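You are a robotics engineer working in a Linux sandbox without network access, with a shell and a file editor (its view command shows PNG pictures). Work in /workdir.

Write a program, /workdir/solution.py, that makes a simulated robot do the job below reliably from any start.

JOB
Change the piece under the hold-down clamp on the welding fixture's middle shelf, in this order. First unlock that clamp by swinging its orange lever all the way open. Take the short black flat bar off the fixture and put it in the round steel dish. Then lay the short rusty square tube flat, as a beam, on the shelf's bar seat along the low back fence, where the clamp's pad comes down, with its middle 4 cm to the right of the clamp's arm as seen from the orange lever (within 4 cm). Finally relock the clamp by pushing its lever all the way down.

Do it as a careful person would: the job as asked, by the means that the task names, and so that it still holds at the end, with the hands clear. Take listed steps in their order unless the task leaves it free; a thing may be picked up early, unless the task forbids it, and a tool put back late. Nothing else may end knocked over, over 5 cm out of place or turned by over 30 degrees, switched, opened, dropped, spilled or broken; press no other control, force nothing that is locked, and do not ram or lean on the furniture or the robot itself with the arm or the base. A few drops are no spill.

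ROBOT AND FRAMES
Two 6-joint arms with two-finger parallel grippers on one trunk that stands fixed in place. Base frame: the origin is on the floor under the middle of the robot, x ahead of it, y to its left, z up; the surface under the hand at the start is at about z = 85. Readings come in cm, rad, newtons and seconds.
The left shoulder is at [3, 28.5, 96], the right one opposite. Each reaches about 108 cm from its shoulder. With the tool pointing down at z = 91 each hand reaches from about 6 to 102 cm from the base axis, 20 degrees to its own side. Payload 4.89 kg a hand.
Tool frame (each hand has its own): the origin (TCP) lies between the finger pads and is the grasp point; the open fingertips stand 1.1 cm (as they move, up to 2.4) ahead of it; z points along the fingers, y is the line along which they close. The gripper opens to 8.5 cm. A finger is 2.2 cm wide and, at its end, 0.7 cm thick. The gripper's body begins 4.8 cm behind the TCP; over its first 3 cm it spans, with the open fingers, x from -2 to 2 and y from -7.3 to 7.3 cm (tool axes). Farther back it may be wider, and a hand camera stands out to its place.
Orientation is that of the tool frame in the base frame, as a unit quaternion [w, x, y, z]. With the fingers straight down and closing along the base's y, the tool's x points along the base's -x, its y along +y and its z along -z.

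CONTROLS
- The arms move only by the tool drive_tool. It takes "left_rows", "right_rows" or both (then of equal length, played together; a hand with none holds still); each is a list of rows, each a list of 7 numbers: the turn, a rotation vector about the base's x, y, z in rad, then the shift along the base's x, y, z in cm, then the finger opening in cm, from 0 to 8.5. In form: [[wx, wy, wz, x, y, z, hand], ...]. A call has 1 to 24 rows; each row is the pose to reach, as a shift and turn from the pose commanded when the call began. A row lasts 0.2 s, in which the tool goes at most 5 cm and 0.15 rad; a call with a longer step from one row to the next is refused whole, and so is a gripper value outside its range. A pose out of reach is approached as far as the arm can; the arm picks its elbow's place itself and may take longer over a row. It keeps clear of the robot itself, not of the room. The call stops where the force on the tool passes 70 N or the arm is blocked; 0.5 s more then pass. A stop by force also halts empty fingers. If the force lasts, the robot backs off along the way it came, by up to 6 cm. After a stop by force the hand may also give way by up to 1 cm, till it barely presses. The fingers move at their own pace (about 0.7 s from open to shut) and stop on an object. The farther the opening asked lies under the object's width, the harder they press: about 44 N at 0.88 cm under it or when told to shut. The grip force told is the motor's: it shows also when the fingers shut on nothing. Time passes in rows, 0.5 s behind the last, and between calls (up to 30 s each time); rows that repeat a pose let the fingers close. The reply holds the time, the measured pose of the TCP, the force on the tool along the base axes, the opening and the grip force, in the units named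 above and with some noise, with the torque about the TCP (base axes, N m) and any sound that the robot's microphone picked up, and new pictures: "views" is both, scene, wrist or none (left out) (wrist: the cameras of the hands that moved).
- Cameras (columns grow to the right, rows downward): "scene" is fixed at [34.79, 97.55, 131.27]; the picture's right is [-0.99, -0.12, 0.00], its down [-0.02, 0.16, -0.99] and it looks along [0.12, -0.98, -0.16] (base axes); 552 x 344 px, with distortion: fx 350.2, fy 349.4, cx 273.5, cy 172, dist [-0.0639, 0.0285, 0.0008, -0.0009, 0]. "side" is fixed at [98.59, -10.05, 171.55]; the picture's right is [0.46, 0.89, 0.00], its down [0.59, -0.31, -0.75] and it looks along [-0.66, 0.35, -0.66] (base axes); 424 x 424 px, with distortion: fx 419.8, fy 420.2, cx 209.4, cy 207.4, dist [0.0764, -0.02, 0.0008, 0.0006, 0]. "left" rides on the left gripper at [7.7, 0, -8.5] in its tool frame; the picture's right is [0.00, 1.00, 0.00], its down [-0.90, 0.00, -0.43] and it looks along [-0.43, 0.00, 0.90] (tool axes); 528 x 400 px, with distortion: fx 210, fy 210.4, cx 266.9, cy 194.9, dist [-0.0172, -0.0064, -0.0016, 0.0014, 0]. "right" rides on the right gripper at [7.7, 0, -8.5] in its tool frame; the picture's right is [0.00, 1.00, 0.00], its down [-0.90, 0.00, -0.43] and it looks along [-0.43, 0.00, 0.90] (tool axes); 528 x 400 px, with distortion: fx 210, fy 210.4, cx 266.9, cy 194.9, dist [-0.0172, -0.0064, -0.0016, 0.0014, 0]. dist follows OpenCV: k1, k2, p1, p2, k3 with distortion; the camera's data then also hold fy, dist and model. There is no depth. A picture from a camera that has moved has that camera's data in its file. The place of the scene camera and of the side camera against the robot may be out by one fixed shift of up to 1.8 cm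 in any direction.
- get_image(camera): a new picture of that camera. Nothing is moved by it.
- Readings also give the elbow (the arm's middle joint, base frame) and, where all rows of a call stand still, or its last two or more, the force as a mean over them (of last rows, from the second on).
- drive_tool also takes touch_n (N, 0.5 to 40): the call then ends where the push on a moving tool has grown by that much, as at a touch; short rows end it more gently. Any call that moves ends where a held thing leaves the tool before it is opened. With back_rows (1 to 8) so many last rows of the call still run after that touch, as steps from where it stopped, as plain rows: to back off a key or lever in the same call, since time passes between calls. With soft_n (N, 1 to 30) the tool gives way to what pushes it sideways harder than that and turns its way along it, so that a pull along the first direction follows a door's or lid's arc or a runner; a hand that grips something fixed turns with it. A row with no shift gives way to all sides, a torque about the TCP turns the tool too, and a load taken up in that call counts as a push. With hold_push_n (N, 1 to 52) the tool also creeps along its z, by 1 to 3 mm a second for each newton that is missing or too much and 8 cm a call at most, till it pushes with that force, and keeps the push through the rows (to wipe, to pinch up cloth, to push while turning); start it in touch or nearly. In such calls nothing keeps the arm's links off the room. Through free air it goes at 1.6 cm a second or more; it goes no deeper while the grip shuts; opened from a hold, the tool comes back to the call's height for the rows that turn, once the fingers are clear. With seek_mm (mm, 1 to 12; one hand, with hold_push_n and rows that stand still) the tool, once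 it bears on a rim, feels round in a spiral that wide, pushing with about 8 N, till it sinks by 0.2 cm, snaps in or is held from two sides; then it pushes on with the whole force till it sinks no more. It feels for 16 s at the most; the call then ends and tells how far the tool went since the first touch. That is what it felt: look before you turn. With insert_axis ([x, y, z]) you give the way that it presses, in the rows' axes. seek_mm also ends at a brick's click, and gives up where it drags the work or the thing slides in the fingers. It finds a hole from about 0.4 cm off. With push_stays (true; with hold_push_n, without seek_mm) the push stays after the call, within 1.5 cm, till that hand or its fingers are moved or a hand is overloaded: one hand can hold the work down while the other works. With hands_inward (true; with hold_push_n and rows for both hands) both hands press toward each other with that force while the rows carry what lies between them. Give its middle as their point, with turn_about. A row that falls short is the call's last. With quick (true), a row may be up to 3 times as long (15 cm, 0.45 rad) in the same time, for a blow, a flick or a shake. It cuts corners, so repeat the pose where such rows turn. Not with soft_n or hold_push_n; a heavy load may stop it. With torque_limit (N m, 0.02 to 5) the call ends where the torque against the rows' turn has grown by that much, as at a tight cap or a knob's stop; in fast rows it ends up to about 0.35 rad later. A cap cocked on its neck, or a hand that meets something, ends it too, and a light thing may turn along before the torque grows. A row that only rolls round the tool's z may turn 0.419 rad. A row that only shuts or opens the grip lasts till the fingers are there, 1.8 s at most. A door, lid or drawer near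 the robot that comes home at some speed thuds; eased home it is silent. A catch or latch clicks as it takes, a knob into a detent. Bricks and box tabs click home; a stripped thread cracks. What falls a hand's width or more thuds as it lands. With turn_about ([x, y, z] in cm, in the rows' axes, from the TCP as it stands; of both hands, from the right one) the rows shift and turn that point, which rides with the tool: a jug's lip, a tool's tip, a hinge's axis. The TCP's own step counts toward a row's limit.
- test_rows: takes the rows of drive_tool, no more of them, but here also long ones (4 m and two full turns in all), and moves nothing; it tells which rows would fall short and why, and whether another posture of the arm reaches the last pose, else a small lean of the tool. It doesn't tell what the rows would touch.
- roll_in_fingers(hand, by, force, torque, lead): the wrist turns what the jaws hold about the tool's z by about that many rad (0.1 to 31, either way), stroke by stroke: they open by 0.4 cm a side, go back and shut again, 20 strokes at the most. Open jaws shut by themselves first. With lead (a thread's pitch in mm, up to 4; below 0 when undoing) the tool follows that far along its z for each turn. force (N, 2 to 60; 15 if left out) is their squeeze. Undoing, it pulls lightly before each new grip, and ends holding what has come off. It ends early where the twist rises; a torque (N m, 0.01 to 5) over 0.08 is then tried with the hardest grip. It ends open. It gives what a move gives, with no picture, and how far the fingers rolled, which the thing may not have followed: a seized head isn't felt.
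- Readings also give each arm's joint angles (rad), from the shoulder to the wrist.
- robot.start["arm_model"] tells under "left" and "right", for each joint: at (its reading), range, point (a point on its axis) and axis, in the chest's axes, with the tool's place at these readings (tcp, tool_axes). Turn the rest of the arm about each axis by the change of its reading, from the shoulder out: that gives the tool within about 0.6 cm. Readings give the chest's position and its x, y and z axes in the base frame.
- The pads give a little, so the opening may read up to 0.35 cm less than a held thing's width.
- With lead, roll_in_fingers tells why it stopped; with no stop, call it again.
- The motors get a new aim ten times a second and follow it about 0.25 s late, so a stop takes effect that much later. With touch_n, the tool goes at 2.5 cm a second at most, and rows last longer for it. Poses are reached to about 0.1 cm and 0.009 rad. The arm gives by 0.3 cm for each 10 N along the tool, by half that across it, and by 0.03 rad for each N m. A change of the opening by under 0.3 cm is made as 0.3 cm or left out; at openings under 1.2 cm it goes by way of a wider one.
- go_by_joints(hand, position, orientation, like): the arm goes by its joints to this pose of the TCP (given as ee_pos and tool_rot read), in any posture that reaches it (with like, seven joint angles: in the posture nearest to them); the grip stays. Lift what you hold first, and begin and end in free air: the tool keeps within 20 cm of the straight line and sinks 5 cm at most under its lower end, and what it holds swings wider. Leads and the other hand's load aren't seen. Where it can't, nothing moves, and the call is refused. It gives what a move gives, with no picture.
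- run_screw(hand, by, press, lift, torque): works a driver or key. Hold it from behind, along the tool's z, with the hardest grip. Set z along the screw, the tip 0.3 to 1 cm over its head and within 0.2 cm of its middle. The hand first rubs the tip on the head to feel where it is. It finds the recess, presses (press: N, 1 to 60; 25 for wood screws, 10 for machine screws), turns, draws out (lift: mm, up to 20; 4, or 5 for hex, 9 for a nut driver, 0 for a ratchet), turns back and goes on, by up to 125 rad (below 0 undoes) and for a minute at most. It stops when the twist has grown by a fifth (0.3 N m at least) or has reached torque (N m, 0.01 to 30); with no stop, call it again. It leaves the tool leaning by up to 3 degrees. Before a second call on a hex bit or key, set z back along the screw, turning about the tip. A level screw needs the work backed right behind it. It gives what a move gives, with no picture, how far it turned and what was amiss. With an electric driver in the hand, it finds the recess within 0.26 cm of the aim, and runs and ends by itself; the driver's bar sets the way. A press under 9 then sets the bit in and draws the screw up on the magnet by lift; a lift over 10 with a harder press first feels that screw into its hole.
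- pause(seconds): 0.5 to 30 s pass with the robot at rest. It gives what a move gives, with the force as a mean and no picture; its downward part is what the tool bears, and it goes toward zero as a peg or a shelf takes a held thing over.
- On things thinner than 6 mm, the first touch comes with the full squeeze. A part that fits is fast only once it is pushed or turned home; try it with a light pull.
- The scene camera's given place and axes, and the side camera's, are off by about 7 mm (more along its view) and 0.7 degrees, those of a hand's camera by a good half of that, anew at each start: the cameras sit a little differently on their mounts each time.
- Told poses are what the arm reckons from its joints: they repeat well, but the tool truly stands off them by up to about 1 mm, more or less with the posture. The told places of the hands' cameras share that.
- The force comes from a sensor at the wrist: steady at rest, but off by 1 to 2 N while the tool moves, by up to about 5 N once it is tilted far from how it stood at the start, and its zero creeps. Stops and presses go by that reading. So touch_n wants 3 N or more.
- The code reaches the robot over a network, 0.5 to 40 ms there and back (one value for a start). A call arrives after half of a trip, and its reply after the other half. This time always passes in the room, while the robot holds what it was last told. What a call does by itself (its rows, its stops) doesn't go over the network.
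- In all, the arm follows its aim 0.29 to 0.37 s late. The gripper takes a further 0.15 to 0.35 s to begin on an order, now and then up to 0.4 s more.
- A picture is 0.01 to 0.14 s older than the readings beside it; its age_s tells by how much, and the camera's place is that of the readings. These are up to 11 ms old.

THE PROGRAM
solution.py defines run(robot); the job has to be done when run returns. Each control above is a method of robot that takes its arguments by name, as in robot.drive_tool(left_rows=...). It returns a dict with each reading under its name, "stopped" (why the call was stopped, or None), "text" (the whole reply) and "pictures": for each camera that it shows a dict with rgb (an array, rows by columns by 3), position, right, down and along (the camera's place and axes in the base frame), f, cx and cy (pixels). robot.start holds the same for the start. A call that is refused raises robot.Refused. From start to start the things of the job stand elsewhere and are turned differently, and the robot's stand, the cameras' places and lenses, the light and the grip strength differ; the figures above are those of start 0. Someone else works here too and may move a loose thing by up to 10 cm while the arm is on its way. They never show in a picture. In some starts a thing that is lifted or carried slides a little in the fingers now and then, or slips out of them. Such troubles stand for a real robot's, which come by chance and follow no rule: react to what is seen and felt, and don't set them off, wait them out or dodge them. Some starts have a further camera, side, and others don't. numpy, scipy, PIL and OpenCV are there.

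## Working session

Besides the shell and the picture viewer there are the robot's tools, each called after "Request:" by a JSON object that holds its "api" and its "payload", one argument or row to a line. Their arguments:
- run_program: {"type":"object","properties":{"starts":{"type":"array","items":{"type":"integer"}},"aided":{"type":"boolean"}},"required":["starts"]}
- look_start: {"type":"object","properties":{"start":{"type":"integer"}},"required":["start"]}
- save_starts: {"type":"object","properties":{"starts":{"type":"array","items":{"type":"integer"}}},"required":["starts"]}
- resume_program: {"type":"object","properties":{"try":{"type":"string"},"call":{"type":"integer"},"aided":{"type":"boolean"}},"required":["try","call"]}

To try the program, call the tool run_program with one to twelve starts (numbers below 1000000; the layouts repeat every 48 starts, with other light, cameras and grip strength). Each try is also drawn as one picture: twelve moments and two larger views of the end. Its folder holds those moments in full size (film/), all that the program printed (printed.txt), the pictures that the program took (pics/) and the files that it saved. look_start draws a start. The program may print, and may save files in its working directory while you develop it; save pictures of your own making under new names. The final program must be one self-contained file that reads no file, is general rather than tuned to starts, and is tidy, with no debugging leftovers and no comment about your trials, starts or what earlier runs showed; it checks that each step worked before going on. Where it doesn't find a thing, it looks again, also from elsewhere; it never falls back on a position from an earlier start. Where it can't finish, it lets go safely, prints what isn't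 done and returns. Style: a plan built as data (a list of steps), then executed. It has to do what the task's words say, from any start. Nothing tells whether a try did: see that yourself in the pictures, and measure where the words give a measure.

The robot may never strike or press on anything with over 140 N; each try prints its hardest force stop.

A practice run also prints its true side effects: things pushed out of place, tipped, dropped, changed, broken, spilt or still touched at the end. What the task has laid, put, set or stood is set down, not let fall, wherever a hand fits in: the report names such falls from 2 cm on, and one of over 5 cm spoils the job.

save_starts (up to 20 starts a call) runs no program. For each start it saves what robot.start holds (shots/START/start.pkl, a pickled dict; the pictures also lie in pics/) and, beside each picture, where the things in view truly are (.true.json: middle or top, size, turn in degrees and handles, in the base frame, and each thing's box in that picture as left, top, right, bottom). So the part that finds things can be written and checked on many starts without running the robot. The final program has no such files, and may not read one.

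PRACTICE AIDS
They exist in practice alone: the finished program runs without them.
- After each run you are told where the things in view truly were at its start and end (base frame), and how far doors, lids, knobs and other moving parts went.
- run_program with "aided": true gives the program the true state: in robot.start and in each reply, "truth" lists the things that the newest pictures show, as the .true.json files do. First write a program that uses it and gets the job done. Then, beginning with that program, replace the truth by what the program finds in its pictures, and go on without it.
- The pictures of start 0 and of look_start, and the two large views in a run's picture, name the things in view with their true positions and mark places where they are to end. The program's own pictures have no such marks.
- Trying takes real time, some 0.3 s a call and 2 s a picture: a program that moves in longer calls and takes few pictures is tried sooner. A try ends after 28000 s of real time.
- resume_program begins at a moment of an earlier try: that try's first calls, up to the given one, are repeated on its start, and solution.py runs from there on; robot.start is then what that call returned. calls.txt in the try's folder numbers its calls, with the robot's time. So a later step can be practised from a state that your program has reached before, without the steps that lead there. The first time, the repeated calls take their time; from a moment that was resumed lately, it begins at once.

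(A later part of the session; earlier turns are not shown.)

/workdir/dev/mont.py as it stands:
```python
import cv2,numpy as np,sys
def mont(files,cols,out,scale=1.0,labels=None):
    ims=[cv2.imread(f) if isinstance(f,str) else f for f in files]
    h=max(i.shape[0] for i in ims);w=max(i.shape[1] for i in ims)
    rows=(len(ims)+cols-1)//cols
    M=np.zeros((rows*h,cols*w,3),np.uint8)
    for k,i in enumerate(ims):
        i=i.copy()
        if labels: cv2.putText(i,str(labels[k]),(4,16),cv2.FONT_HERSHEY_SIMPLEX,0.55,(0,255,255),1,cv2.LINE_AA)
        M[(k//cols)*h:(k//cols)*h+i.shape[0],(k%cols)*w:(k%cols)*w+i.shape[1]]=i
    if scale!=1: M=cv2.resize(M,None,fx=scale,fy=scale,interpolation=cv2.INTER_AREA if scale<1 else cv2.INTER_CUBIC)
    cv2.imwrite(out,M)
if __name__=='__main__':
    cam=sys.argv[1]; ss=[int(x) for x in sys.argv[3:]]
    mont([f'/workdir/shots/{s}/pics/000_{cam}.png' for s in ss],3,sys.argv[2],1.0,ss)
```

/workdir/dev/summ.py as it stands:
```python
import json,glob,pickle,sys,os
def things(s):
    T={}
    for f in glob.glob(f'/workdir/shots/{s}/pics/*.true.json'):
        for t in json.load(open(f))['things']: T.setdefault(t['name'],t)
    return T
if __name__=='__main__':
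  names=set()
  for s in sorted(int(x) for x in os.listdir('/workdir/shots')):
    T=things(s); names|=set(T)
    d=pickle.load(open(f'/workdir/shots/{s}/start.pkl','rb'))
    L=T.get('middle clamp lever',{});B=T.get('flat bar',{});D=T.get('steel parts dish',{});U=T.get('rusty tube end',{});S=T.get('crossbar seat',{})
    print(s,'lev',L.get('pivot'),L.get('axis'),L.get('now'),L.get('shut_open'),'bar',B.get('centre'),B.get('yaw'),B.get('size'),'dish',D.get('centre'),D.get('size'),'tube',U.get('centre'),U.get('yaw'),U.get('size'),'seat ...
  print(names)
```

View /workdir/runs/017_start1/film.png

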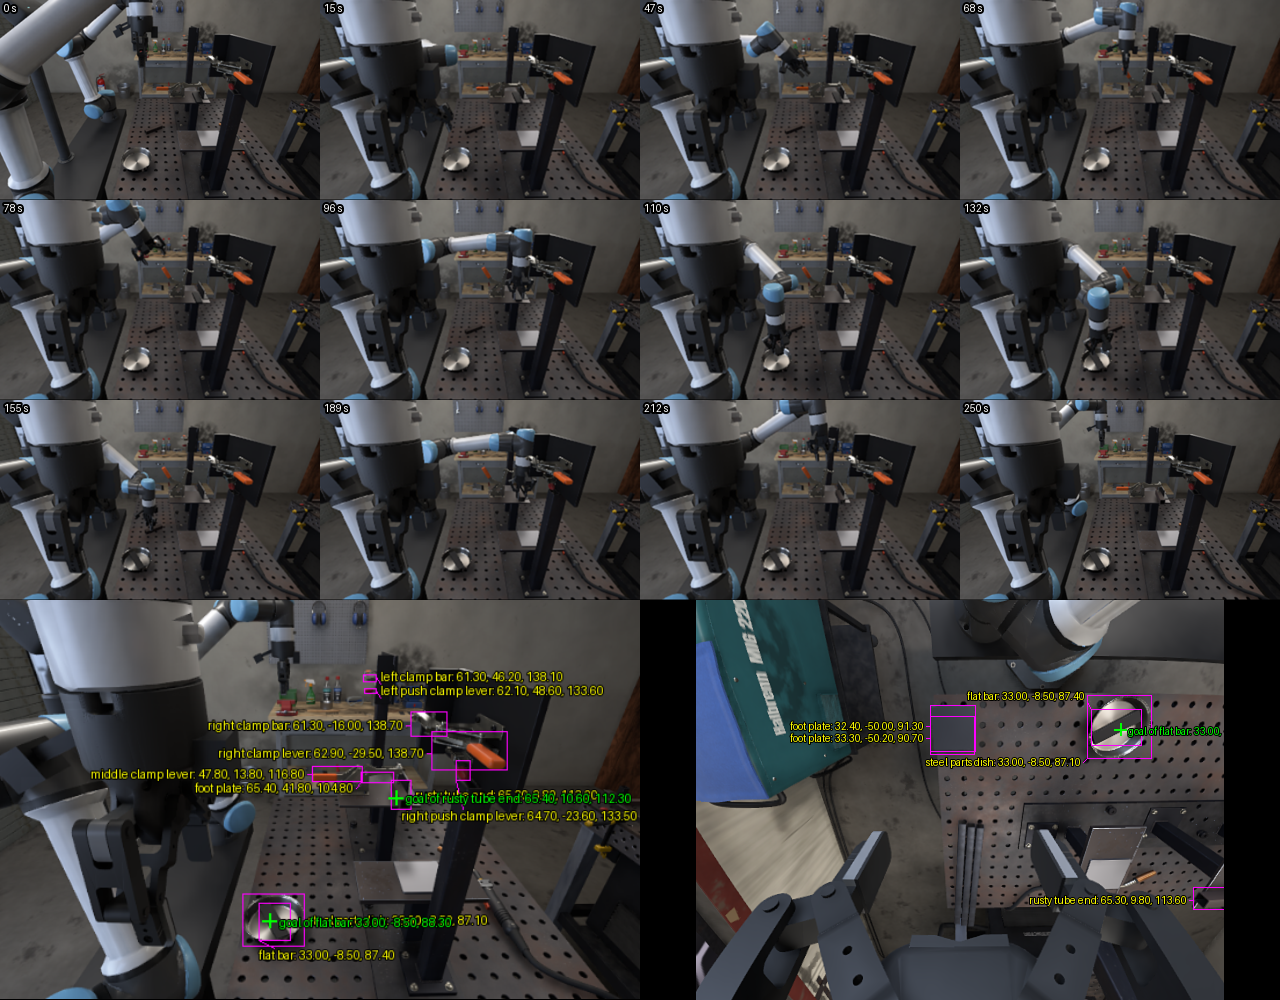

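Request:
{"api": "run_program", "payload": {
  "starts": [2,6,9,12,21,40],
  "aided": true
}}

```text
start 2: the program ran to its end; ended at 235 s after 95 calls; force stops 0; side effects: none; picture: runs/018_start2/film.png
truly, at the start (base frame, cm): middle clamp lever middle [57.8, 23.8, 116.8], turned to -0.0 degrees (shut 0.0, open 58.0); flat bar middle [74.0, 20.0, 112.9], turned -90.0 degrees; steel parts dish middle [45.1, -18.6, 87.1], turned -150.0 degrees; rusty tube end middle [51.7, 12.7, 86.3], turned -15.0 degrees; crossbar seat top [75.4, 25.1, 112.3], turned -90.0 degrees; right clamp bar middle [71.3, -6.0, 138.7], turned to 0.0 degrees (shut -1.0, open 82.0); right push clamp lever middle [74.7, -13.6, 133.5], turned to 0.0 degrees (shut 0.0, open 98.0); middle clamp bar middle [71.4, 23.8, 118.2], turned to -0.0 degrees (shut -1.0, open 82.0); left clamp bar middle [71.3, 56.2, 138.1], turned to 0.0 degrees (shut -1.0, open 82.0)
truly, at the end (base frame, cm): middle clamp lever middle [57.8, 23.8, 116.8], turned to -0.0 degrees (shut 0.0, open 58.0); flat bar middle [45.1, -18.6, 87.1], turned -60.0 degrees; steel parts dish middle [45.1, -18.6, 87.1], turned -150.0 degrees; rusty tube end middle [75.3, 19.8, 113.6], turned 90.0 degrees; crossbar seat top [75.4, 25.1, 112.3], turned -90.0 degrees; left clamp bar middle [71.3, 56.2, 138.1], turned to -0.0 degrees (shut -1.0, open 82.0); left push clamp lever middle [72.1, 58.6, 133.6], turned to 98.0 degrees (shut 0.0, open 98.0); foot plate middle [42.4, -40.0, 91.3], turned -90.0 degrees
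truly, parts that move: middle clamp lever turns from 0 (shut) to 58 (open) degrees: -0 at the start, -0 to 57.8 on the way, -0 at the end; right clamp bar turns from -1 (shut) to 82 (open) degrees: 0 at the start, 0 to 0 on the way, -0 at the end; right push clamp lever turns from 0 (shut) to 98 (open) degrees: 0 at the start, 0 to 0 on the way, 0 at the end; middle clamp bar turns from -1 (shut) to 82 (open) degrees: -0 at the start, -0 to 79.2 on the way, 0 at the end; left clamp bar turns from -1 (shut) to 82 (open) degrees: 0 at the start, 0 to 0 on the way, -0 at the end; left push clamp lever turns from 0 (shut) to 98 (open) degrees: 98 at the start, 98 to 98 on the way, 98 at the end; torch trigger slides from 0 (shut) to 5 (open) mm: -0 at the start, -0 to -0 on the way, -0 at the end
clock 234.8 calls 95 cpu 31.4

start 6: the program ran to its end; ended at 352 s after 127 calls; force stops 0; side effects: none; picture: runs/018_start6/film.png
truly, at the start (base frame, cm): middle clamp lever middle [72.8, 18.8, 116.8], turned to -0.0 degrees (shut 0.0, open 58.0); flat bar middle [89.0, 15.0, 112.9], turned -90.0 degrees; steel parts dish middle [57.2, -27.5, 87.1], turned 7.0 degrees; rusty tube end middle [60.8, 24.1, 86.3], turned -89.0 degrees; crossbar seat top [90.4, 20.1, 112.3], turned -90.0 degrees
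truly, at the end (base frame, cm): middle clamp lever middle [72.8, 18.8, 116.8], turned to -0.0 degrees (shut 0.0, open 58.0); flat bar middle [56.8, -27.8, 87.4], turned 137.0 degrees; steel parts dish middle [57.2, -27.5, 87.1], turned 7.0 degrees; rusty tube end middle [90.3, 14.9, 113.6], turned -90.0 degrees; crossbar seat top [90.4, 20.1, 112.3], turned -90.0 degrees
truly, parts that move: middle clamp lever turns from 0 (shut) to 58 (open) degrees: -0 at the start, -0 to 57.8 on the way, -0 at the end; middle clamp bar turns from -1 (shut) to 82 (open) degrees: -0 at the start, -0 to 79.3 on the way, 0 at the end; right clamp bar turns from -1 (shut) to 82 (open) degrees: 0 at the start, 0 to 0 on the way, -0 at the end; right push clamp lever turns from 0 (shut) to 98 (open) degrees: 0 at the start, 0 to 0 on the way, 0 at the end; right clamp lever turns from 0 (shut) to 58 (open) degrees: -0 at the start, -0 to -0 on the way, 0 at the end; left clamp bar turns from -1 (shut) to 82 (open) degrees: 0 at the start, 0 to 0 on the way, -0 at the end; left push clamp plunger slides from -1 (shut) to 14 (open) mm: 12.1 at the start, 12.1 to 12.1 on the way, 12.1 at the end; left push clamp lever turns from 0 (shut) to 98 (open) degrees: 98 at the start, 98 to 98 on the way, 98 at the end
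clock 352.1 calls 127 cpu 37.7

start 9: the program ran to its end; ended at 237 s after 93 calls; force stops 0; side effects: none; picture: runs/018_start9/film.png
truly, at the start (base frame, cm): middle clamp lever middle [52.8, 18.8, 116.8], turned to -0.0 degrees (shut 0.0, open 58.0); flat bar middle [69.0, 15.0, 112.9], turned -90.0 degrees; steel parts dish middle [38.5, -14.8, 87.1], turned 178.0 degrees; rusty tube end middle [34.2, 17.8, 86.3], turned -63.0 degrees; crossbar seat top [70.4, 20.1, 112.3], turned -90.0 degrees; right clamp bar middle [66.3, -11.0, 138.7], turned to 0.0 degrees (shut -1.0, open 82.0); right push clamp lever middle [69.7, -18.6, 133.5], turned to 0.0 degrees (shut 0.0, open 98.0); right clamp lever middle [67.9, -24.5, 138.7], turned to -0.0 degrees (shut 0.0, open 58.0); left clamp bar middle [66.3, 51.2, 138.1], turned to 0.0 degrees (shut -1.0, open 82.0); left push clamp lever middle [67.1, 53.6, 133.6], turned to 98.0 degrees (shut 0.0, open 98.0); middle clamp bar middle [66.4, 18.8, 118.2], turned to -0.0 degrees (shut -1.0, open 82.0); left push clamp plunger middle [71.1, 52.0, 133.6], slid to 1.21 (shut -0.1, open 1.4)
truly, at the end (base frame, cm): middle clamp lever middle [52.8, 18.8, 116.8], turned to -0.0 degrees (shut 0.0, open 58.0); flat bar middle [38.5, -14.8, 87.3], turned 135.0 degrees; steel parts dish middle [38.5, -14.8, 87.1], turned 178.0 degrees; rusty tube end middle [70.3, 14.7, 113.6], turned -90.0 degrees; crossbar seat top [70.4, 20.1, 112.3], turned -90.0 degrees; left clamp bar middle [66.3, 51.2, 138.1], turned to -0.0 degrees (shut -1.0, open 82.0); left push clamp lever middle [67.1, 53.6, 133.6], turned to 98.0 degrees (shut 0.0, open 98.0); left push clamp plunger middle [71.1,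 52.0, 133.6], slid to 1.21 (shut -0.1, open 1.4); left clamp lever middle [67.9, 64.7, 138.1], turned to 0.0 degrees (shut 0.0, open 58.0); right clamp lever middle [67.9, -24.5, 138.7], turned to 0.0 degrees (shut 0.0, open 58.0); foot plate middle [37.4, -45.0, 91.3], turned -90.0 degrees; foot plate middle [38.3, -45.2, 90.7], turned -90.0 degrees; foot plate middle [38.0, -45.2, 90.1], turned -90.0 degrees; foot plate middle [37.5, -45.1, 89.5], turned -88.0 degrees
truly, parts that move: middle clamp lever turns from 0 (shut) to 58 (open) degrees: -0 at the start, -0 to 57.9 on the way, -0 at the end; right clamp bar turns from -1 (shut) to 82 (open) degrees: 0 at the start, 0 to 0 on the way, -0 at the end; right push clamp lever turns from 0 (shut) to 98 (open) degrees: 0 at the start, 0 to 0 on the way, 0 at the end; right clamp lever turns from 0 (shut) to 58 (open) degrees: -0 at the start, -0 to -0 on the way, 0 at the end; left clamp bar turns from -1 (shut) to 82 (open) degrees: 0 at the start, 0 to 0 on the way, -0 at the end; left push clamp lever turns from 0 (shut) to 98 (open) degrees: 98 at the start, 98 to 98 on the way, 98 at the end; middle clamp bar turns from -1 (shut) to 82 (open) degrees: -0 at the start, -0 to 79.5 on the way, 0 at the end; left push clamp plunger slides from -1 (shut) to 14 (open) mm: 12.1 at the start, 12.1 to 12.1 on the way, 12.1 at the end
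clock 236.6 calls 93 cpu 32.1

start 12: the program ran to its end; ended at 242 s after 97 calls; force stops 0; side effects: none; picture: runs/018_start12/film.png
truly, at the start (base frame, cm): middle clamp lever middle [62.8, 18.8, 116.8], turned to -0.0 degrees (shut 0.0, open 58.0); flat bar middle [79.0, 15.0, 112.9], turned -90.0 degrees; steel parts dish middle [47.5, -29.3, 87.1], turned -94.0 degrees; rusty tube end middle [46.7, 21.8, 86.3], turned -128.0 degrees; crossbar seat top [80.4, 20.1, 112.3], turned -90.0 degrees; right clamp bar middle [76.3, -11.0, 138.7], turned to 0.0 degrees (shut -1.0, open 82.0); right push clamp plunger middle [81.1, -10.6, 133.5], slid to 0.0 (shut -0.1, open 1.4); right push clamp lever middle [79.7, -18.6, 133.5], turned to 0.0 degrees (shut 0.0, open 98.0); right clamp lever middle [77.9, -24.5, 138.7], turned to -0.0 degrees (shut 0.0, open 58.0)
truly, at the end (base frame, cm): middle clamp lever middle [62.8, 18.8, 116.8], turned to -0.0 degrees (shut 0.0, open 58.0); flat bar middle [47.5, -29.2, 87.4], turned 135.0 degrees; steel parts dish middle [47.5, -29.3, 87.1], turned -94.0 degrees; rusty tube end middle [80.4, 14.8, 113.6], turned -90.0 degrees; crossbar seat top [80.4, 20.1, 112.3], turned -90.0 degrees; left clamp bar middle [76.3, 51.2, 138.1], turned to -0.0 degrees (shut -1.0, open 82.0); left push clamp lever middle [77.1, 53.6, 133.6], turned to 98.0 degrees (shut 0.0, open 98.0)
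truly, parts that move: middle clamp lever turns from 0 (shut) to 58 (open) degrees: -0 at the start, -0 to 58 on the way, -0 at the end; right clamp bar turns from -1 (shut) to 82 (open) degrees: 0 at the start, 0 to 0 on the way, -0 at the end; right push clamp plunger slides from -1 (shut) to 14 (open) mm: 0 at the start, 0 to 0 on the way, 0 at the end; right push clamp lever turns from 0 (shut) to 98 (open) degrees: 0 at the start, 0 to 0 on the way, 0 at the end; right clamp lever turns from 0 (shut) to 58 (open) degrees: -0 at the start, -0 to -0 on the way, 0 at the end; middle clamp bar turns from -1 (shut) to 82 (open) degrees: -0 at the start, -0 to 79.7 on the way, 0 at the end; left clamp bar turns from -1 (shut) to 82 (open) degrees: 0 at the start, 0 to 0 on the way, -0 at the end; left push clamp plunger slides from -1 (shut) to 14 (open) mm: 12.1 at the start, 12.1 to 12.1 on the way, 12.1 at the end
clock 242.1 calls 97 cpu 27.8

start 21: the program ran to its end; ended at 231 s after 96 calls; force stops 0; side effects: none; picture: runs/018_start21/film.png
truly, at the start (base frame, cm): middle clamp lever middle [42.8, 18.8, 116.8], turned to -0.0 degrees (shut 0.0, open 58.0); flat bar middle [59.0, 15.0, 112.9], turned -90.0 degrees; steel parts dish middle [32.4, -9.9, 87.1], turned -129.0 degrees; rusty tube end middle [24.5, 4.9, 86.3], turned 171.0 degrees; crossbar seat top [60.4, 20.1, 112.3], turned -90.0 degrees; right clamp bar middle [56.3, -11.0, 138.7], turned to 0.0 degrees (shut -1.0, open 82.0); right push clamp lever middle [59.7, -18.6, 133.5], turned to 0.0 degrees (shut 0.0, open 98.0); right clamp lever middle [57.9, -24.5, 138.7], turned to -0.0 degrees (shut 0.0, open 58.0); middle clamp bar middle [56.4, 18.8, 118.2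], turned to -0.0 degrees (shut -1.0, open 82.0); left clamp bar middle [56.3, 51.2, 138.1], turned to 0.0 degrees (shut -1.0, open 82.0); foot plate middle [60.9, -7.6, 104.8], turned -90.0 degrees; welding fixture middle [58.7, 19.8, 115.6], turned -90.0 degrees
truly, at the end (base frame, cm): middle clamp lever middle [42.8, 18.8, 116.8], turned to -0.0 degrees (shut 0.0, open 58.0); flat bar middle [32.5, -10.0, 87.4], turned -75.0 degrees; steel parts dish middle [32.4, -9.9, 87.1], turned -129.0 degrees; rusty tube end middle [60.4, 14.8, 113.6], turned -90.0 degrees; crossbar seat top [60.4, 20.1, 112.3], turned -90.0 degrees; left clamp bar middle [56.3, 51.2, 138.1], turned to -0.0 degrees (shut -1.0, open 82.0); left push clamp lever middle [57.1, 53.6, 133.6], turned to 98.0 degrees (shut 0.0, open 98.0); left clamp lever middle [57.9, 64.7, 138.1], turned to 0.0 degrees (shut 0.0, open 58.0); right clamp lever middle [57.9, -24.5, 138.7], turned to 0.0 degrees (shut 0.0, open 58.0); right push clamp lever middle [59.7, -18.6, 133.5], turned to 0.0 degrees (shut 0.0, open 98.0); foot plate middle [60.4, 46.8, 104.8], turned -90.0 degrees; middle clamp bar middle [56.4, 18.8, 118.2], turned to 0.0 degrees (shut -1.0, open 82.0); foot plate middle [27.4, -45.0, 91.3], turned -90.0 degrees; foot plate middle [28.3, -45.2, 90.7], turned -90.0 degrees; foot plate middle [28.0, -45.2, 90.1], turned -90.0 degrees; foot plate middle [27.5, -45.1, 89.5], turned -88.0 degrees
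truly, parts that move: middle clamp lever turns from 0 (shut) to 58 (open) degrees: -0 at the start, -0 to 58 on the way, -0 at the end; right clamp bar turns from -1 (shut) to 82 (open) degrees: 0 at the start, 0 to 0 on the way, -0 at the end; right push clamp lever turns from 0 (shut) to 98 (open) degrees: 0 at the start, 0 to 0 on the way, 0 at the end; right clamp lever turns from 0 (shut) to 58 (open) degrees: -0 at the start, -0 to -0 on the way, 0 at the end; middle clamp bar turns from -1 (shut) to 82 (open) degrees: -0 at the start, -0 to 79.8 on the way, 0 at the end; left clamp bar turns from -1 (shut) to 82 (open) degrees: 0 at the start, 0 to 0 on the way, -0 at the end; left push clamp lever turns from 0 (shut) to 98 (open) degrees: 98 at the start, 98 to 98 on the way, 98 at the end; torch trigger slides from 0 (shut) to 5 (open) mm: -0 at the start, -0 to -0 on the way, -0 at the end
clock 231.2 calls 96 cpu 28.9

start 40: the program ran to its end; ended at 274 s after 103 calls; force stops 0; side effects: none; picture: runs/018_start40/film.png
truly, at the start (base frame, cm): middle clamp lever middle [77.8, 13.8, 116.8], turned to -0.0 degrees (shut 0.0, open 58.0); flat bar middle [94.0, 10.0, 112.9], turned -90.0 degrees; steel parts dish middle [66.3, -23.9, 87.1], turned -9.0 degrees; rusty tube end middle [73.7, 21.9, 86.3], turned -89.0 degrees; crossbar seat top [95.4, 15.1, 112.3], turned -90.0 degrees
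truly, at the end (base frame, cm): middle clamp lever middle [79.1, 13.8, 123.9], turned to 57.9 degrees (shut 0.0, open 58.0); flat bar middle [90.3, 11.9, 112.9], turned -94.0 degrees; steel parts dish middle [66.3, -23.9, 87.1], turned -9.0 degrees; rusty tube end middle [73.7, 21.9, 86.3], turned -89.0 degrees; crossbar seat top [95.4, 15.1, 112.3], turned -90.0 degrees
truly, parts that move: middle clamp lever turns from 0 (shut) to 58 (open) degrees: -0 at the start, -0 to 58 on the way, 57.9 at the end; middle clamp bar turns from -1 (shut) to 82 (open) degrees: -0 at the start, -0 to 79.8 on the way, 79.6 at the end; right clamp bar turns from -1 (shut) to 82 (open) degrees: 0 at the start, 0 to 0 on the way, -0 at the end; right push clamp lever turns from 0 (shut) to 98 (open) degrees: 0 at the start, 0 to 0 on the way, 0 at the end; right clamp lever turns from 0 (shut) to 58 (open) degrees: -0 at the start, -0 to -0 on the way, 0 at the end; left clamp bar turns from -1 (shut) to 82 (open) degrees: 0 at the start, 0 to 0 on the way, -0 at the end; left push clamp plunger slides from -1 (shut) to 14 (open) mm: 12.1 at the start, 12.1 to 12.1 on the way, 12.1 at the end; left push clamp lever turns from 0 (shut) to 98 (open) degrees: 98 at the start, 98 to 98 on the way, 98 at the end
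Trying to put the flat bar in the dish: no hand can take the flat bar where it lies.
Trying to put the flat bar in the dish: no hand can take the flat bar where it lies.
Trying to put the flat bar in the dish: no hand can take the flat bar where it lies.
Trying to put the flat bar in the dish: no hand can take the flat bar where it lies.
Trying to put the flat bar in the dish: no hand can take the flat bar where it lies.
Trying to put the flat bar in the dish: no hand can take the flat bar where it lies.
Trying to put the flat bar in the dish: no hand can take the flat bar where it lies.
Trying to put the flat bar in the dish: no hand can take the flat bar where it lies.
Trying to put the flat bar in the dish: no hand can take the flat bar where it lies.
Trying to put the flat bar in the dish: no hand can take the flat bar where it lies.
Trying to put the flat bar in the dish: no hand can take the flat bar where it lies.
Trying to put the flat bar in the dish: no hand can take the flat bar where it lies.
Trying to put the flat bar in the dish: no hand can take the flat bar where it lies.
Not done: put the flat bar in the dish; lay the tube on the bar seat; relock the middle clamp; take the hands away.
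clock 274.1 calls 103 cpu 82.6
```

```bash
cd /workdir; grep -h "BAD" runs/018_*/log.txt | cut -c1-240; echo; grep -v "travel\|route\|look \[" runs/018_start40/log.txt | sed -n '18,75p' | cut -c1-240
```

```text
  V held BAD square tube moved [-0.09  0.    0.27] 2.4 err [-0.14 -0.02  0.37] [0.63 0.55]
  V piece BAD flat bar (array([ 8.89, -3.67, -6.2 ]), 94) err [-0.25 -0.14 -0.    4.48] [0.43 0.36] true (array([ 9.02, -3.92, -6.2 ]), -90.0, 0)
  V piece BAD flat bar (array([  7.37,  -1.33, -32.5 ]), -2) err [ -0.8    1.94 -26.3  -88.48] [0.42 0.41] true (array([ 5.38, -1.99, -6.2 ]), -94.0, 0)
  V piece BAD flat bar (array([  7.27,  -1.4 , -32.5 ]), -1) err [ -0.72   1.84 -26.3  -86.57] [0.43 0.4 ] true (array([ 5.38, -1.99, -6.2 ]), -94.0, 0)
  V piece BAD flat bar (array([  4.37,   3.12, -32.5 ]), -88) err [ -5.03  -1.37 -26.3    6.17] [0.39 0.38] true (array([ 5.38, -1.99, -6.2 ]), -94.0, 0)
  V piece BAD flat bar (array([  7.34,  -1.42, -32.5 ]), -1) err [ -0.71   1.92 -26.3  -86.76] [0.44 0.42] true (array([ 5.38, -1.99, -6.2 ]), -94.0, 0)
  V piece BAD flat bar (array([  7.31,  -1.42, -32.5 ]), -1) err [ -0.71   1.89 -26.3  -86.52] [0.43 0.4 ] true (array([ 5.38, -1.99, -6.2 ]), -94.0, 0)
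  V piece BAD flat bar (array([  7.24,  -1.34, -32.5 ]), -1) err [ -0.78   1.81 -26.3  -87.42] [0.41 0.4 ] true (array([ 5.38, -1.99, -6.2 ]), -94.0, 0)
  V piece BAD flat bar (array([  7.29,  -1.29, -32.5 ]), -1) err [ -0.83   1.86 -26.3  -87.1 ] [0.39 0.39] true (array([ 5.38, -1.99, -6.2 ]), -94.0, 0)
  V piece BAD flat bar (array([  3.36,   3.18, -31.5 ]), -89) err [ -5.02  -2.38 -25.3    5.11] [0.4  0.39] true (array([ 5.38, -1.99, -6.2 ]), -94.0, 0)
  V piece BAD flat bar (array([  7.38,  -1.37, -32.5 ]), -1) err [ -0.76   1.95 -26.3  -86.53] [0.43 0.42] true (array([ 5.38, -1.99, -6.2 ]), -94.0, 0)
  V piece BAD flat bar (array([  7.29,  -1.41, -32.5 ]), -1) err [ -0.71   1.87 -26.3  -86.53] [0.43 0.39] true (array([ 5.38, -1.99, -6.2 ]), -94.0, 0)
  V piece BAD flat bar (array([  5.43,   3.04, -32.5 ]), 87) err [ -5.03  -0.31 -26.3    0.88] [0.39 0.38] true (array([ 5.38, -1.99, -6.2 ]), -94.0, 0)
  V piece BAD flat bar (array([  7.12,   5.84, -32.5 ]), 3) err [ -7.93   1.18 -26.3  -83.42] [0.36 0.34] true (array([ 5.38, -1.99, -6.2 ]), -94.0, 0)
  V piece BAD flat bar (array([  4.16,   3.22, -32.5 ]), 89) err [ -5.11  -1.59 -26.3    3.48] [0.36 0.34] true (array([ 5.38, -1.99, -6.2 ]), -94.0, 0)
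  V piece BAD flat bar (array([  4.43,   3.18, -32.5 ]), 91) err [ -5.09  -1.31 -26.3    5.26] [0.41 0.36] true (array([ 5.38, -1.99, -6.2 ]), -94.0, 0)
  V piece BAD flat bar (array([  7.13,   5.83, -32.5 ]), 2) err [ -7.92   1.2  -26.3  -83.84] [0.38 0.37] true (array([ 5.38, -1.99, -6.2 ]), -94.0, 0)
  V piece BAD flat bar (array([  4.16,   3.19, -32.5 ]), 89) err [ -5.09  -1.58 -26.3    3.44] [0.36 0.34] true (array([ 5.38, -1.99, -6.2 ]), -94.0, 0)
  V piece BAD flat bar (array([  4.43,   3.13, -32.5 ]), 91) err [ -5.04  -1.31 -26.3    5.09] [0.38 0.37] true (array([ 5.38, -1.99, -6.2 ]), -94.0, 0)
  V piece BAD flat bar (array([  4.41,   3.15, -32.5 ]), 91) err [ -5.06  -1.33 -26.3    5.41] [0.41 0.37] true (array([ 5.38, -1.99, -6.2 ]), -94.0, 0)
  V piece BAD flat bar (array([  4.46,   3.16, -32.5 ]), 91) err [ -5.07  -1.29 -26.3    5.33] [0.42 0.41] true (array([ 5.38, -1.99, -6.2 ]), -94.0, 0)
  V piece BAD flat bar (array([-23.68, -46.37, -31.9 ]), -44) err [ 0.45  0.22 -0.2  -1.05] [0.44 0.36] true (array([-23.2 , -46.52, -31.7 ]), 137.0, 166)
  V held BAD flat bar moved [0.03 0.   0.43] 5.1 err [-0.07  0.1   0.41] [0.72 0.67]

    PUSH flat bar [ 9.05 -3.85 -6.2 ] -2.75 ('left', 'z', array([ 0.47, -0.84, -0.26]), 'x', array([ 0.13, -0.23,  0.97]))
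    feel False [33] left at [ 8.48  6.79 -4.69] err [ 0.01  0.02 -0.02] F [ 0.62 -0.03  1.04] w 0.0
    feel False [34] left at [ 8.44  2.08 -4.69] err [ 0.02  0.06 -0.02] F [ 0.37 -0.04  0.89] w 0.0
    feel False [35] left at [ 8.46  3.26 -4.67] err [ 0.01 -0.02  0.02] F [ 0.41 -0.18  0.67] w 0.0
    feel False [36] left at [ 5.61  8.32 -3.11] err [-0.   -0.01  0.03] F [ 0.39 -0.43  1.1 ] w 0.0
  V piece  flat bar (array([ 5.35, -1.88, -6.2 ]), 85) err [-0.11 -0.04 -0.   -1.03] [0.45 0.34] true (array([ 5.38, -1.99, -6.2 ]), -94.0, 0)
  V piece BAD flat bar (array([  7.37,  -1.33, -32.5 ]), -2) err [ -0.8    1.94 -26.3  -88.48] [0.42 0.41] true (array([ 5.38, -1.99, -6.2 ]), -94.0, 0)
  V piece BAD flat bar (array([  7.27,  -1.4 , -32.5 ]), -1) err [ -0.72   1.84 -26.3  -86.57] [0.43 0.4 ] true (array([ 5.38, -1.99, -6.2 ]), -94.0, 0)
Trying to put the flat bar in the dish: no hand can take the flat bar where it lies.
  V piece BAD flat bar (array([  4.37,   3.12, -32.5 ]), -88) err [ -5.03  -1.37 -26.3    6.17] [0.39 0.38] true (array([ 5.38, -1.99, -6.2 ]), -94.0, 0)
  V piece BAD flat bar (array([  7.34,  -1.42, -32.5 ]), -1) err [ -0.71   1.92 -26.3  -86.76] [0.44 0.42] true (array([ 5.38, -1.99, -6.2 ]), -94.0, 0)
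  V piece BAD flat bar (array([  7.31,  -1.42, -32.5 ]), -1) err [ -0.71   1.89 -26.3  -86.52] [0.43 0.4 ] true (array([ 5.38, -1.99, -6.2 ]), -94.0, 0)
Trying to put the flat bar in the dish: no hand can take the flat bar where it lies.
  V piece BAD flat bar (array([  7.24,  -1.34, -32.5 ]), -1) err [ -0.78   1.81 -26.3  -87.42] [0.41 0.4 ] true (array([ 5.38, -1.99, -6.2 ]), -94.0, 0)
Trying to put the flat bar in the dish: no hand can take the flat bar where it lies.
  V piece BAD flat bar (array([  7.29,  -1.29, -32.5 ]), -1) err [ -0.83   1.86 -26.3  -87.1 ] [0.39 0.39] true (array([ 5.38, -1.99, -6.2 ]), -94.0, 0)
Trying to put the flat bar in the dish: no hand can take the flat bar where it lies.
  V piece BAD flat bar (array([  3.36,   3.18, -31.5 ]), -89) err [ -5.02  -2.38 -25.3    5.11] [0.4  0.39] true (array([ 5.38, -1.99, -6.2 ]), -94.0, 0)
  V piece BAD flat bar (array([  7.38,  -1.37, -32.5 ]), -1) err [ -0.76   1.95 -26.3  -86.53] [0.43 0.42] true (array([ 5.38, -1.99, -6.2 ]), -94.0, 0)
  V piece BAD flat bar (array([  7.29,  -1.41, -32.5 ]), -1) err [ -0.71   1.87 -26.3  -86.53] [0.43 0.39] true (array([ 5.38, -1.99, -6.2 ]), -94.0, 0)
Trying to put the flat bar in the dish: no hand can take the flat bar where it lies.
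  V piece BAD flat bar (array([  5.43,   3.04, -32.5 ]), 87) err [ -5.03  -0.31 -26.3    0.88] [0.39 0.38] true (array([ 5.38, -1.99, -6.2 ]), -94.0, 0)
Trying to put the flat bar in the dish: no hand can take the flat bar where it lies.
  V piece BAD flat bar (array([  7.12,   5.84, -32.5 ]), 3) err [ -7.93   1.18 -26.3  -83.42] [0.36 0.34] true (array([ 5.38, -1.99, -6.2 ]), -94.0, 0)
Trying to put the flat bar in the dish: no hand can take the flat bar where it lies.
  V piece BAD flat bar (array([  4.16,   3.22, -32.5 ]), 89) err [ -5.11  -1.59 -26.3    3.48] [0.36 0.34] true (array([ 5.38, -1.99, -6.2 ]), -94.0, 0)
Trying to put the flat bar in the dish: no hand can take the flat bar where it lies.
  V piece BAD flat bar (array([  4.43,   3.18, -32.5 ]), 91) err [ -5.09  -1.31 -26.3    5.26] [0.41 0.36] true (array([ 5.38, -1.99, -6.2 ]), -94.0, 0)
Trying to put the flat bar in the dish: no hand can take the flat bar where it lies.
  V piece BAD flat bar (array([  7.13,   5.83, -32.5 ]), 2) err [ -7.92   1.2  -26.3  -83.84] [0.38 0.37] true (array([ 5.38, -1.99, -6.2 ]), -94.0, 0)
Trying to put the flat bar in the dish: no hand can take the flat bar where it lies.
  V piece BAD flat bar (array([  4.16,   3.19, -32.5 ]), 89) err [ -5.09  -1.58 -26.3    3.44] [0.36 0.34] true (array([ 5.38, -1.99, -6.2 ]), -94.0, 0)
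Trying to put the flat bar in the dish: no hand can take the flat bar where it lies.
  V piece BAD flat bar (array([  4.43,   3.13, -32.5 ]), 91) err [ -5.04  -1.31 -26.3    5.09] [0.38 0.37] true (array([ 5.38, -1.99, -6.2 ]), -94.0, 0)
Trying to put the flat bar in the dish: no hand can take the flat bar where it lies.
  V piece BAD flat bar (array([  4.41,   3.15, -32.5 ]), 91) err [ -5.06  -1.33 -26.3    5.41] [0.41 0.37] true (array([ 5.38, -1.99, -6.2 ]), -94.0, 0)
Trying to put the flat bar in the dish: no hand can take the flat bar where it lies.
  V piece BAD flat bar (array([  4.46,   3.16, -32.5 ]), 91) err [ -5.07  -1.29 -26.3    5.33] [0.42 0.41] true (array([ 5.38, -1.99, -6.2 ]), -94.0, 0)
Not done: put the flat bar in the dish; lay the tube on the bar seat; relock the middle clamp; take the hands away.
clock 274.1 calls 103 cpu 82.6
```

```bash
cd /workdir; cat dev/mock.py; cat dev/data.py
```

```text
"""Kinematic stand-in for the robot: tests planning and routing offline."""
import pickle,sys,time,os,io,contextlib,subprocess
import numpy as np
sys.path.insert(0,'/workdir/dev')
from summ import things
SRC=''.join(open(f'/workdir/dev/parts/{p}.py').read() for p in ['a_head','b_arm','c_view','d_moves','e_eyes','f_job','z_log','z_oracle'])
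SRC=SRC.replace('_pk.dump(','(lambda *a:0)(').replace('open(f"view_{_N[0]:03d}.pkl", "wb")','0').replace('"log.txt"','_LOGF')
def trial(s,seed=None,kind=None):
    G={'_LOGF':f'/tmp/mock_{s}_{seed}.txt'}
    if os.path.exists(G['_LOGF']): os.remove(G['_LOGF'])
    exec(compile(SRC,'mocksrc','exec'),G); globals().update({k:G[k] for k in 'shift turn apply relative heading gap corners resting BAR TUBE Rotation Linkage box_distance piece_balls ball_distance'.split()})
    rng=np.random.default_rng([s,seed or 0])
    class M:
        class Refused(Exception): pass
        def __init__(m):
            m.start=pickle.load(open(f'/workdir/shots/{s}/start.pkl','rb')); T=things(s)
            m.C=shift(*T['middle clamp lever']['pivot']); m.lever=0.; m.dish=np.array(T['steel parts dish']['centre'],float); t=T['rusty tube end']
            m.P={'flat bar':BAR._replace(pose=m.C@shift(9.1,-3.8,-6.2)@turn('z',90)),'rusty tube end':TUBE._replace(pose=shift(*t['centre'][:2],86.25)@turn('z',t['yaw']))}
            m.pose={};m.w={};m.held={};m.clock=0;m.ev=[];m.L={k:Linkage(m.start,k) for k in('left','right')}
            for k in m.L:
                w,x,y,z=m.start[k+'_tool_rot']; p=shift(*m.start[k+'_ee_pos']); p[:3,:3]=Rotation.from_quat([x,y,z,w]).as_matrix(); m.pose[k]=p; m.w[k]=8.5; m.held[k]=None
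            m.todo=kind; m.slip_at=rng.uniform(0,1)
        def loc(m,p): return relative(m.C,p)
        def support(m,p):
            l=m.loc(p.pose)[:3,3]
            if l[2]>-9 and -5.5<l[0]<15 and -8.4<l[1]<6.2: return 112.3
            if np.hypot(*(p.pose[:2,3]-m.dish[:2]))<2: return 86.8
            return 86. if 0<l[0]<20 and -44<l[1]<48 else 85.
        def settle(m,n):
            p=m.P[n]; q=p._replace(pose=shift(*p.pose[:3,3])@turn('z',heading(p.pose))); m.P[n]=q._replace(pose=resting(q,q.pose,m.support(q)))
        def free(m,p,n):
            l=apply(np.linalg.inv(m.C),corners(p))
            if m.loc(p.pose)[2,3]>-9: return l[:,0].min()>3.4 and l[:,0].max()<11.85 and -7<l[:,1].mean()<5
            b=piece_balls(p)
            return l[:,0].max()<-0.5 and l[:,0].min()>-29 and np.hypot(*(b[:,:2]-m.dish[:2]).T).min()>9.2 and all(ball_distance(b[:,:3],piece_balls(o)).min()>2 for k,o in m.P.items() if k!=n)
        def nudge(m,what):
            for _ in range(300):
                a=rng.uniform(0,7); d=shift(*rng.uniform(3,10)*np.array([np.cos(a),np.sin(a)]))
                if what=='dish':
                    c=m.dish+d[:3,3]; l=c-m.C[:3,3]
                    if -23<l[0]<-7.7 and l[1]>-50 and np.hypot(*(piece_balls(m.P['rusty tube end'])[:,:2]-c[:2]).T).min()>9.2: m.dish=c; m.ev.append(f'dish->{np.round(l[:2])}'); return
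                else:
                    p=m.P[what]; q=p._replace(pose=d@p.pose@turn('z',rng.uniform(-25,25)*(what!='flat bar' or .3)))
                    if m.free(q,what): m.P[what]=q; m.ev.append(f'{what}->{np.round(m.loc(q.pose)[:2,3],1)} {heading(q.pose):.0f}'); return
        def reply(m,stop=None):
            r={'stopped':stop,'text':'','clock':m.clock}
            for k,p in m.pose.items():
                x,y,z,w=Rotation.from_matrix(p[:3,:3]).as_quat()
                r.update({k+'_ee_pos':p[:3,3].tolist(),k+'_tool_rot':[w,x,y,z],k+'_ft_force':[0,0,0],k+'_grip_width':m.w[k],k+'_finger_force':0})
            return r
        def get_image(m,camera):
            r={'pictures':{camera:m.start['pictures'][camera]},'truth':[{'name':'middle clamp lever','pivot':m.C[:3,3],'now':m.lever},{'name':'steel parts dish','centre':m.dish}]}
            for n,p in m.P.items():
                r['truth'].append({'name':n,'centre':p.pose[:3,3],'yaw':heading(p.pose),'tilt':0,'foot_top_z':0})
            return r
        def drive_tool(m,left_rows=None,right_rows=None,touch_n=None):
            k='left' if left_rows else 'right'; rows=np.array(left_rows or right_rows); p0=m.pose[k]; prev=p0
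            if len(rows)>24: raise m.Refused('rows')
            for r in rows:
                p=shift(*p0[:3,3]+r[3:6]); p[:3,:3]=Rotation.from_rotvec(r[:3]).as_matrix()@p0[:3,:3]; m.clock+=.2
                d,a=gap(prev,p)
                if d>5 or a>8.6: raise m.Refused(f'step {d} {a}')
                prev=p; back=m.L[k].posture(m.L[k].joints(p[None],-np.inf))[0][0]
                if not gap(back,p)[0]<0.3: m.ev.append('short'); continue
                h=m.held[k]; m.pose[k]=p
                if h=='lever':
                    l=m.loc(p)[:3,3]; a=np.degrees(np.arctan2(l[2],-l[0])+np.arctan2(2.7,10.7)); m.lever=float(np.clip(a,0,58))
                    if touch_n and not -2<a<60: return m.reply('touch')
                elif h:
                    n,rel=h; q=m.P[n]._replace(pose=p@rel); m.P[n]=q; c=corners(q)
                    if touch_n and (c[:,2].min()<m.support(q)-.08 or (m.support(q)>100 and c[:,0].max()>m.C[0,3]+11.9)): return m.reply('touch')
                    if not touch_n and m.todo=='slip '+n and rng.uniform()<.04 and m.loc(q.pose)[0,3]>-28:
                        m.todo=None; m.held[k]=None; m.w[k]=0; m.settle(n); m.ev.append(f'slip {np.round(m.loc(m.P[n].pose)[:3,3])}'); return m.reply('left the tool')
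                if not h and m.w[k]<.1 and touch_n:
                    for n,q in m.P.items():
                        l=apply(relative(q.pose,p),[(x,y,2.4) for x in(-1.1,1.1) for y in(-.7,.7)]); l=l[(abs(l[:,0])<6)&(abs(l[:,1:])<q.size[1:]/2+.9).all(1)]
                        if len(l):
                            x=l[abs(l[:,0]).argmin(),0]
                            if abs(x)<5: return m.reply('touch')
                            m.P[n]=q._replace(pose=q.pose@shift(x-6*np.sign(x)))
                if m.todo in m.P and not h and m.lever+(m.todo!='flat bar')*(m.loc(m.P['flat bar'].pose)[2,3]>-9)*-99>50 and np.linalg.norm(p[:3,3]-m.P[m.todo].pose[:3,3])<22: m.nudge(m.todo); m.todo=None
                if m.todo=='dish' and h and h!='lever' and np.linalg.norm(p[:3,3]-m.dish)<25: m.nudge('dish'); m.todo=None
            o=rows[-1][6]; p=m.pose[k]
            if o>m.w[k]+.2:
                if m.held[k] and m.held[k]!='lever': m.settle(m.held[k][0])
                m.held[k]=None; m.w[k]=o
            elif o<m.w[k] and not m.held[k]:
                w0=m.w[k]; m.w[k]=o
                if o==0:
                    if np.linalg.norm((m.C@turn('y',m.lever)@shift(-10.5,0,-2.7))[:3,3]-p[:3,3])<1: m.held[k]='lever'; m.w[k]=1.16
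                    for n,q in m.P.items():
                        g=np.stack(np.meshgrid(*[np.linspace(-a/2,a/2,int(a*4)) for a in q.size]),-1).reshape(-1,3); l=apply(relative(p,q.pose),g)
                        l=l[(abs(l[:,0])<1.1)&(l[:,2]<2.3)&(l[:,2]>-2)&(abs(l[:,1])<w0/2+.1)]
                        if len(l)>3: m.held[k]=(n,relative(p,q.pose)); m.w[k]=np.ptp(l[:,1])
            m.clock+=.5
            return m.reply()
    m=M(); t=time.time(); out=io.StringIO()
    with contextlib.redirect_stdout(out): G['run'](m)
    b=m.P['flat bar'].pose[:3,3]; l=m.loc(m.P['rusty tube end'].pose)[:3,3]
    ok=np.hypot(*(b-m.dish)[:2])<1.6 and np.linalg.norm(l-[10.5,-4,-5.55])<1 and m.lever<1 and 'Not done' not in out.getvalue()
    msgs=[x.split(': ',1)[-1] for x in out.getvalue().splitlines()]
    from itertools import groupby
    return f"{'ok  ' if ok else 'FAIL'} {s} {seed} px{m.C[0,3]:.0f},{m.C[1,3]:.0f} {kind} {sorted(set(m.ev))} {[f'{len(list(g))}x {k}' for k,g in groupby(msgs[:-1])]} {msgs[-1]}"
KINDS=['flat bar','rusty tube end','dish','slip flat bar','slip rusty tube end']
def _one(a):
    try: return trial(*a)
    except Exception:
        import traceback; return f'CRASH {a} '+traceback.format_exc()
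if __name__=='__main__':
    from multiprocessing import Pool
    kind=sys.argv[1]; seed=int(sys.argv[2]); S=[int(a) for a in sys.argv[3:]] or range(48)
    jobs=[(s,seed,None if kind=='none' else KINDS[(s+seed)%5] if kind=='any' else KINDS[int(kind)]) for s in S]
    with Pool(2) as p:
        for r in p.imap(_one,jobs): print(r,flush=True)
import pickle,glob,sys,os,re,numpy as np,cv2
sys.path.insert(0,'/workdir/dev')
from mont import mont
np.set_printoptions(precision=2,suppress=True,linewidth=200)
def load_code(G,vision=True):
    for p in ['a_head','b_arm','c_view']+(['c_vision'] if vision else [])+['d_moves']:
        f=f'/workdir/dev/parts/{p}.py'; exec(compile(open(f).read(),f,'exec'),G)
def runs(pat='0'):
    return [d for d in sorted(glob.glob(f'/workdir/runs/{pat}*')) if glob.glob(d+'/view_*.pkl')]
def raw(d): return [pickle.load(open(f,'rb')) for f in sorted(glob.glob(d+'/view_*.pkl'))]
class FakeArm:
    def __init__(s,side): s.side=side; s.mount=np.eye(4); s.table_tone=np.array([4.5,.06])
def views(G,d):
    arms={k:FakeArm(k) for k in ('left','right')}; out=[]
    for r in raw(d):
        a=arms[r['side']]; a.pose=r['tool']; a.width=r['opening']; a.load=r['load'] and G['Piece'](*r['load'])
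        v=G['View'](r['pic'],a); v.r=r; v.truth=r['truth']; v.load=a.load; v.opening=a.width; out.append(v)
    return out
def bgr(v,gain=1.0): return np.ascontiguousarray((255*(v.rgb/255)**(1/gain))[...,::-1].astype(np.uint8))
def pivot(V):
    for v in V:
        if 'middle clamp lever' in v.r['known']: return np.array(v.r['known']['middle clamp lever']['pivot'])
def prepared(G,d):
    V=views(G,d); c=G['shift'](*pivot(V)); G['calibrate'](V[:5],c); return V,c
def true_pose(G,t): return G['shift'](*t['centre'])@G['turn']('z',t['yaw'])
def draw_box(G,im,v,size,pose,col):
    C=v.project(G['corners'](G['Piece']('',size,pose)))
    for i in range(8):
        for j in (1,2,4):
            if not i&j: cv2.line(im,tuple((C[i]*16).astype(int)),tuple((C[i+j]*16).astype(int)),col,1,cv2.LINE_AA,4)
def perr(G,pose,t):
    T=true_pose(G,t); e=G['relative'](T,pose); return np.array([*e[:3,3],(G['heading'](e)+90)%180-90])
```

```bash
cd /workdir; cat dev/show.py; ls runs/018_start40/view_* | tr '\n' ' '; export OMP_NUM_THREADS=1 OPENBLAS_NUM_THREADS=1; python dev/show.py runs/018_start40 8 9 10 12 13 15; grep -c slipped runs/*/log.txt | grep -v ":0"
```

```text
import sys; sys.path.insert(0,'/workdir/dev')
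from data import *
d=sys.argv[1]; V=raw(d)
sel=[int(x) for x in sys.argv[2:]] or range(len(V))
ims=[np.ascontiguousarray(V[i]['pic']['rgb'][...,::-1]) for i in sel]
mont(ims,3,'/workdir/dev/m1.png',1.0,[f"{i}:{V[i]['call']} {V[i]['side']}" for i in sel])
print(len(V))
runs/018_start40/view_001.pkl runs/018_start40/view_002.pkl runs/018_start40/view_007.pkl runs/018_start40/view_009.pkl runs/018_start40/view_011.pkl runs/018_start40/view_013.pkl runs/018_start40/view_015.pkl runs/018_start40/view_027.pkl runs/018_start40/view_029.pkl runs/018_start40/view_040.pkl runs/018_start40/view_043.pkl runs/018_start40/view_045.pkl runs/018_start40/view_047.pkl runs/018_start40/view_049.pkl runs/018_start40/view_051.pkl runs/018_start40/view_053.pkl runs/018_start40/view_055.pkl runs/018_start40/view_057.pkl runs/018_start40/view_059.pkl runs/018_start40/view_061.pkl runs/018_start40/view_063.pkl runs/018_start40/view_065.pkl runs/018_start40/view_067.pkl runs/018_start40/view_069.pkl runs/018_start40/view_071.pkl runs/018_start40/view_073.pkl runs/018_start40/view_075.pkl runs/018_start40/view_077.pkl runs/018_start40/view_079.pkl runs/018_start40/view_081.pkl runs/018_start40/view_083.pkl runs/018_start40/view_086.pkl runs/018_start40/view_089.pkl runs/018_start40/view_091.pkl runs/018_start40/view_094.pkl runs/018_start40/view_097.pkl runs/018_start40/view_099.pkl runs/018_start40/view_101.pkl 38
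runs/012_start13/log.txt:1
runs/012_start29/log.txt:3
runs/012_start47/log.txt:2
```

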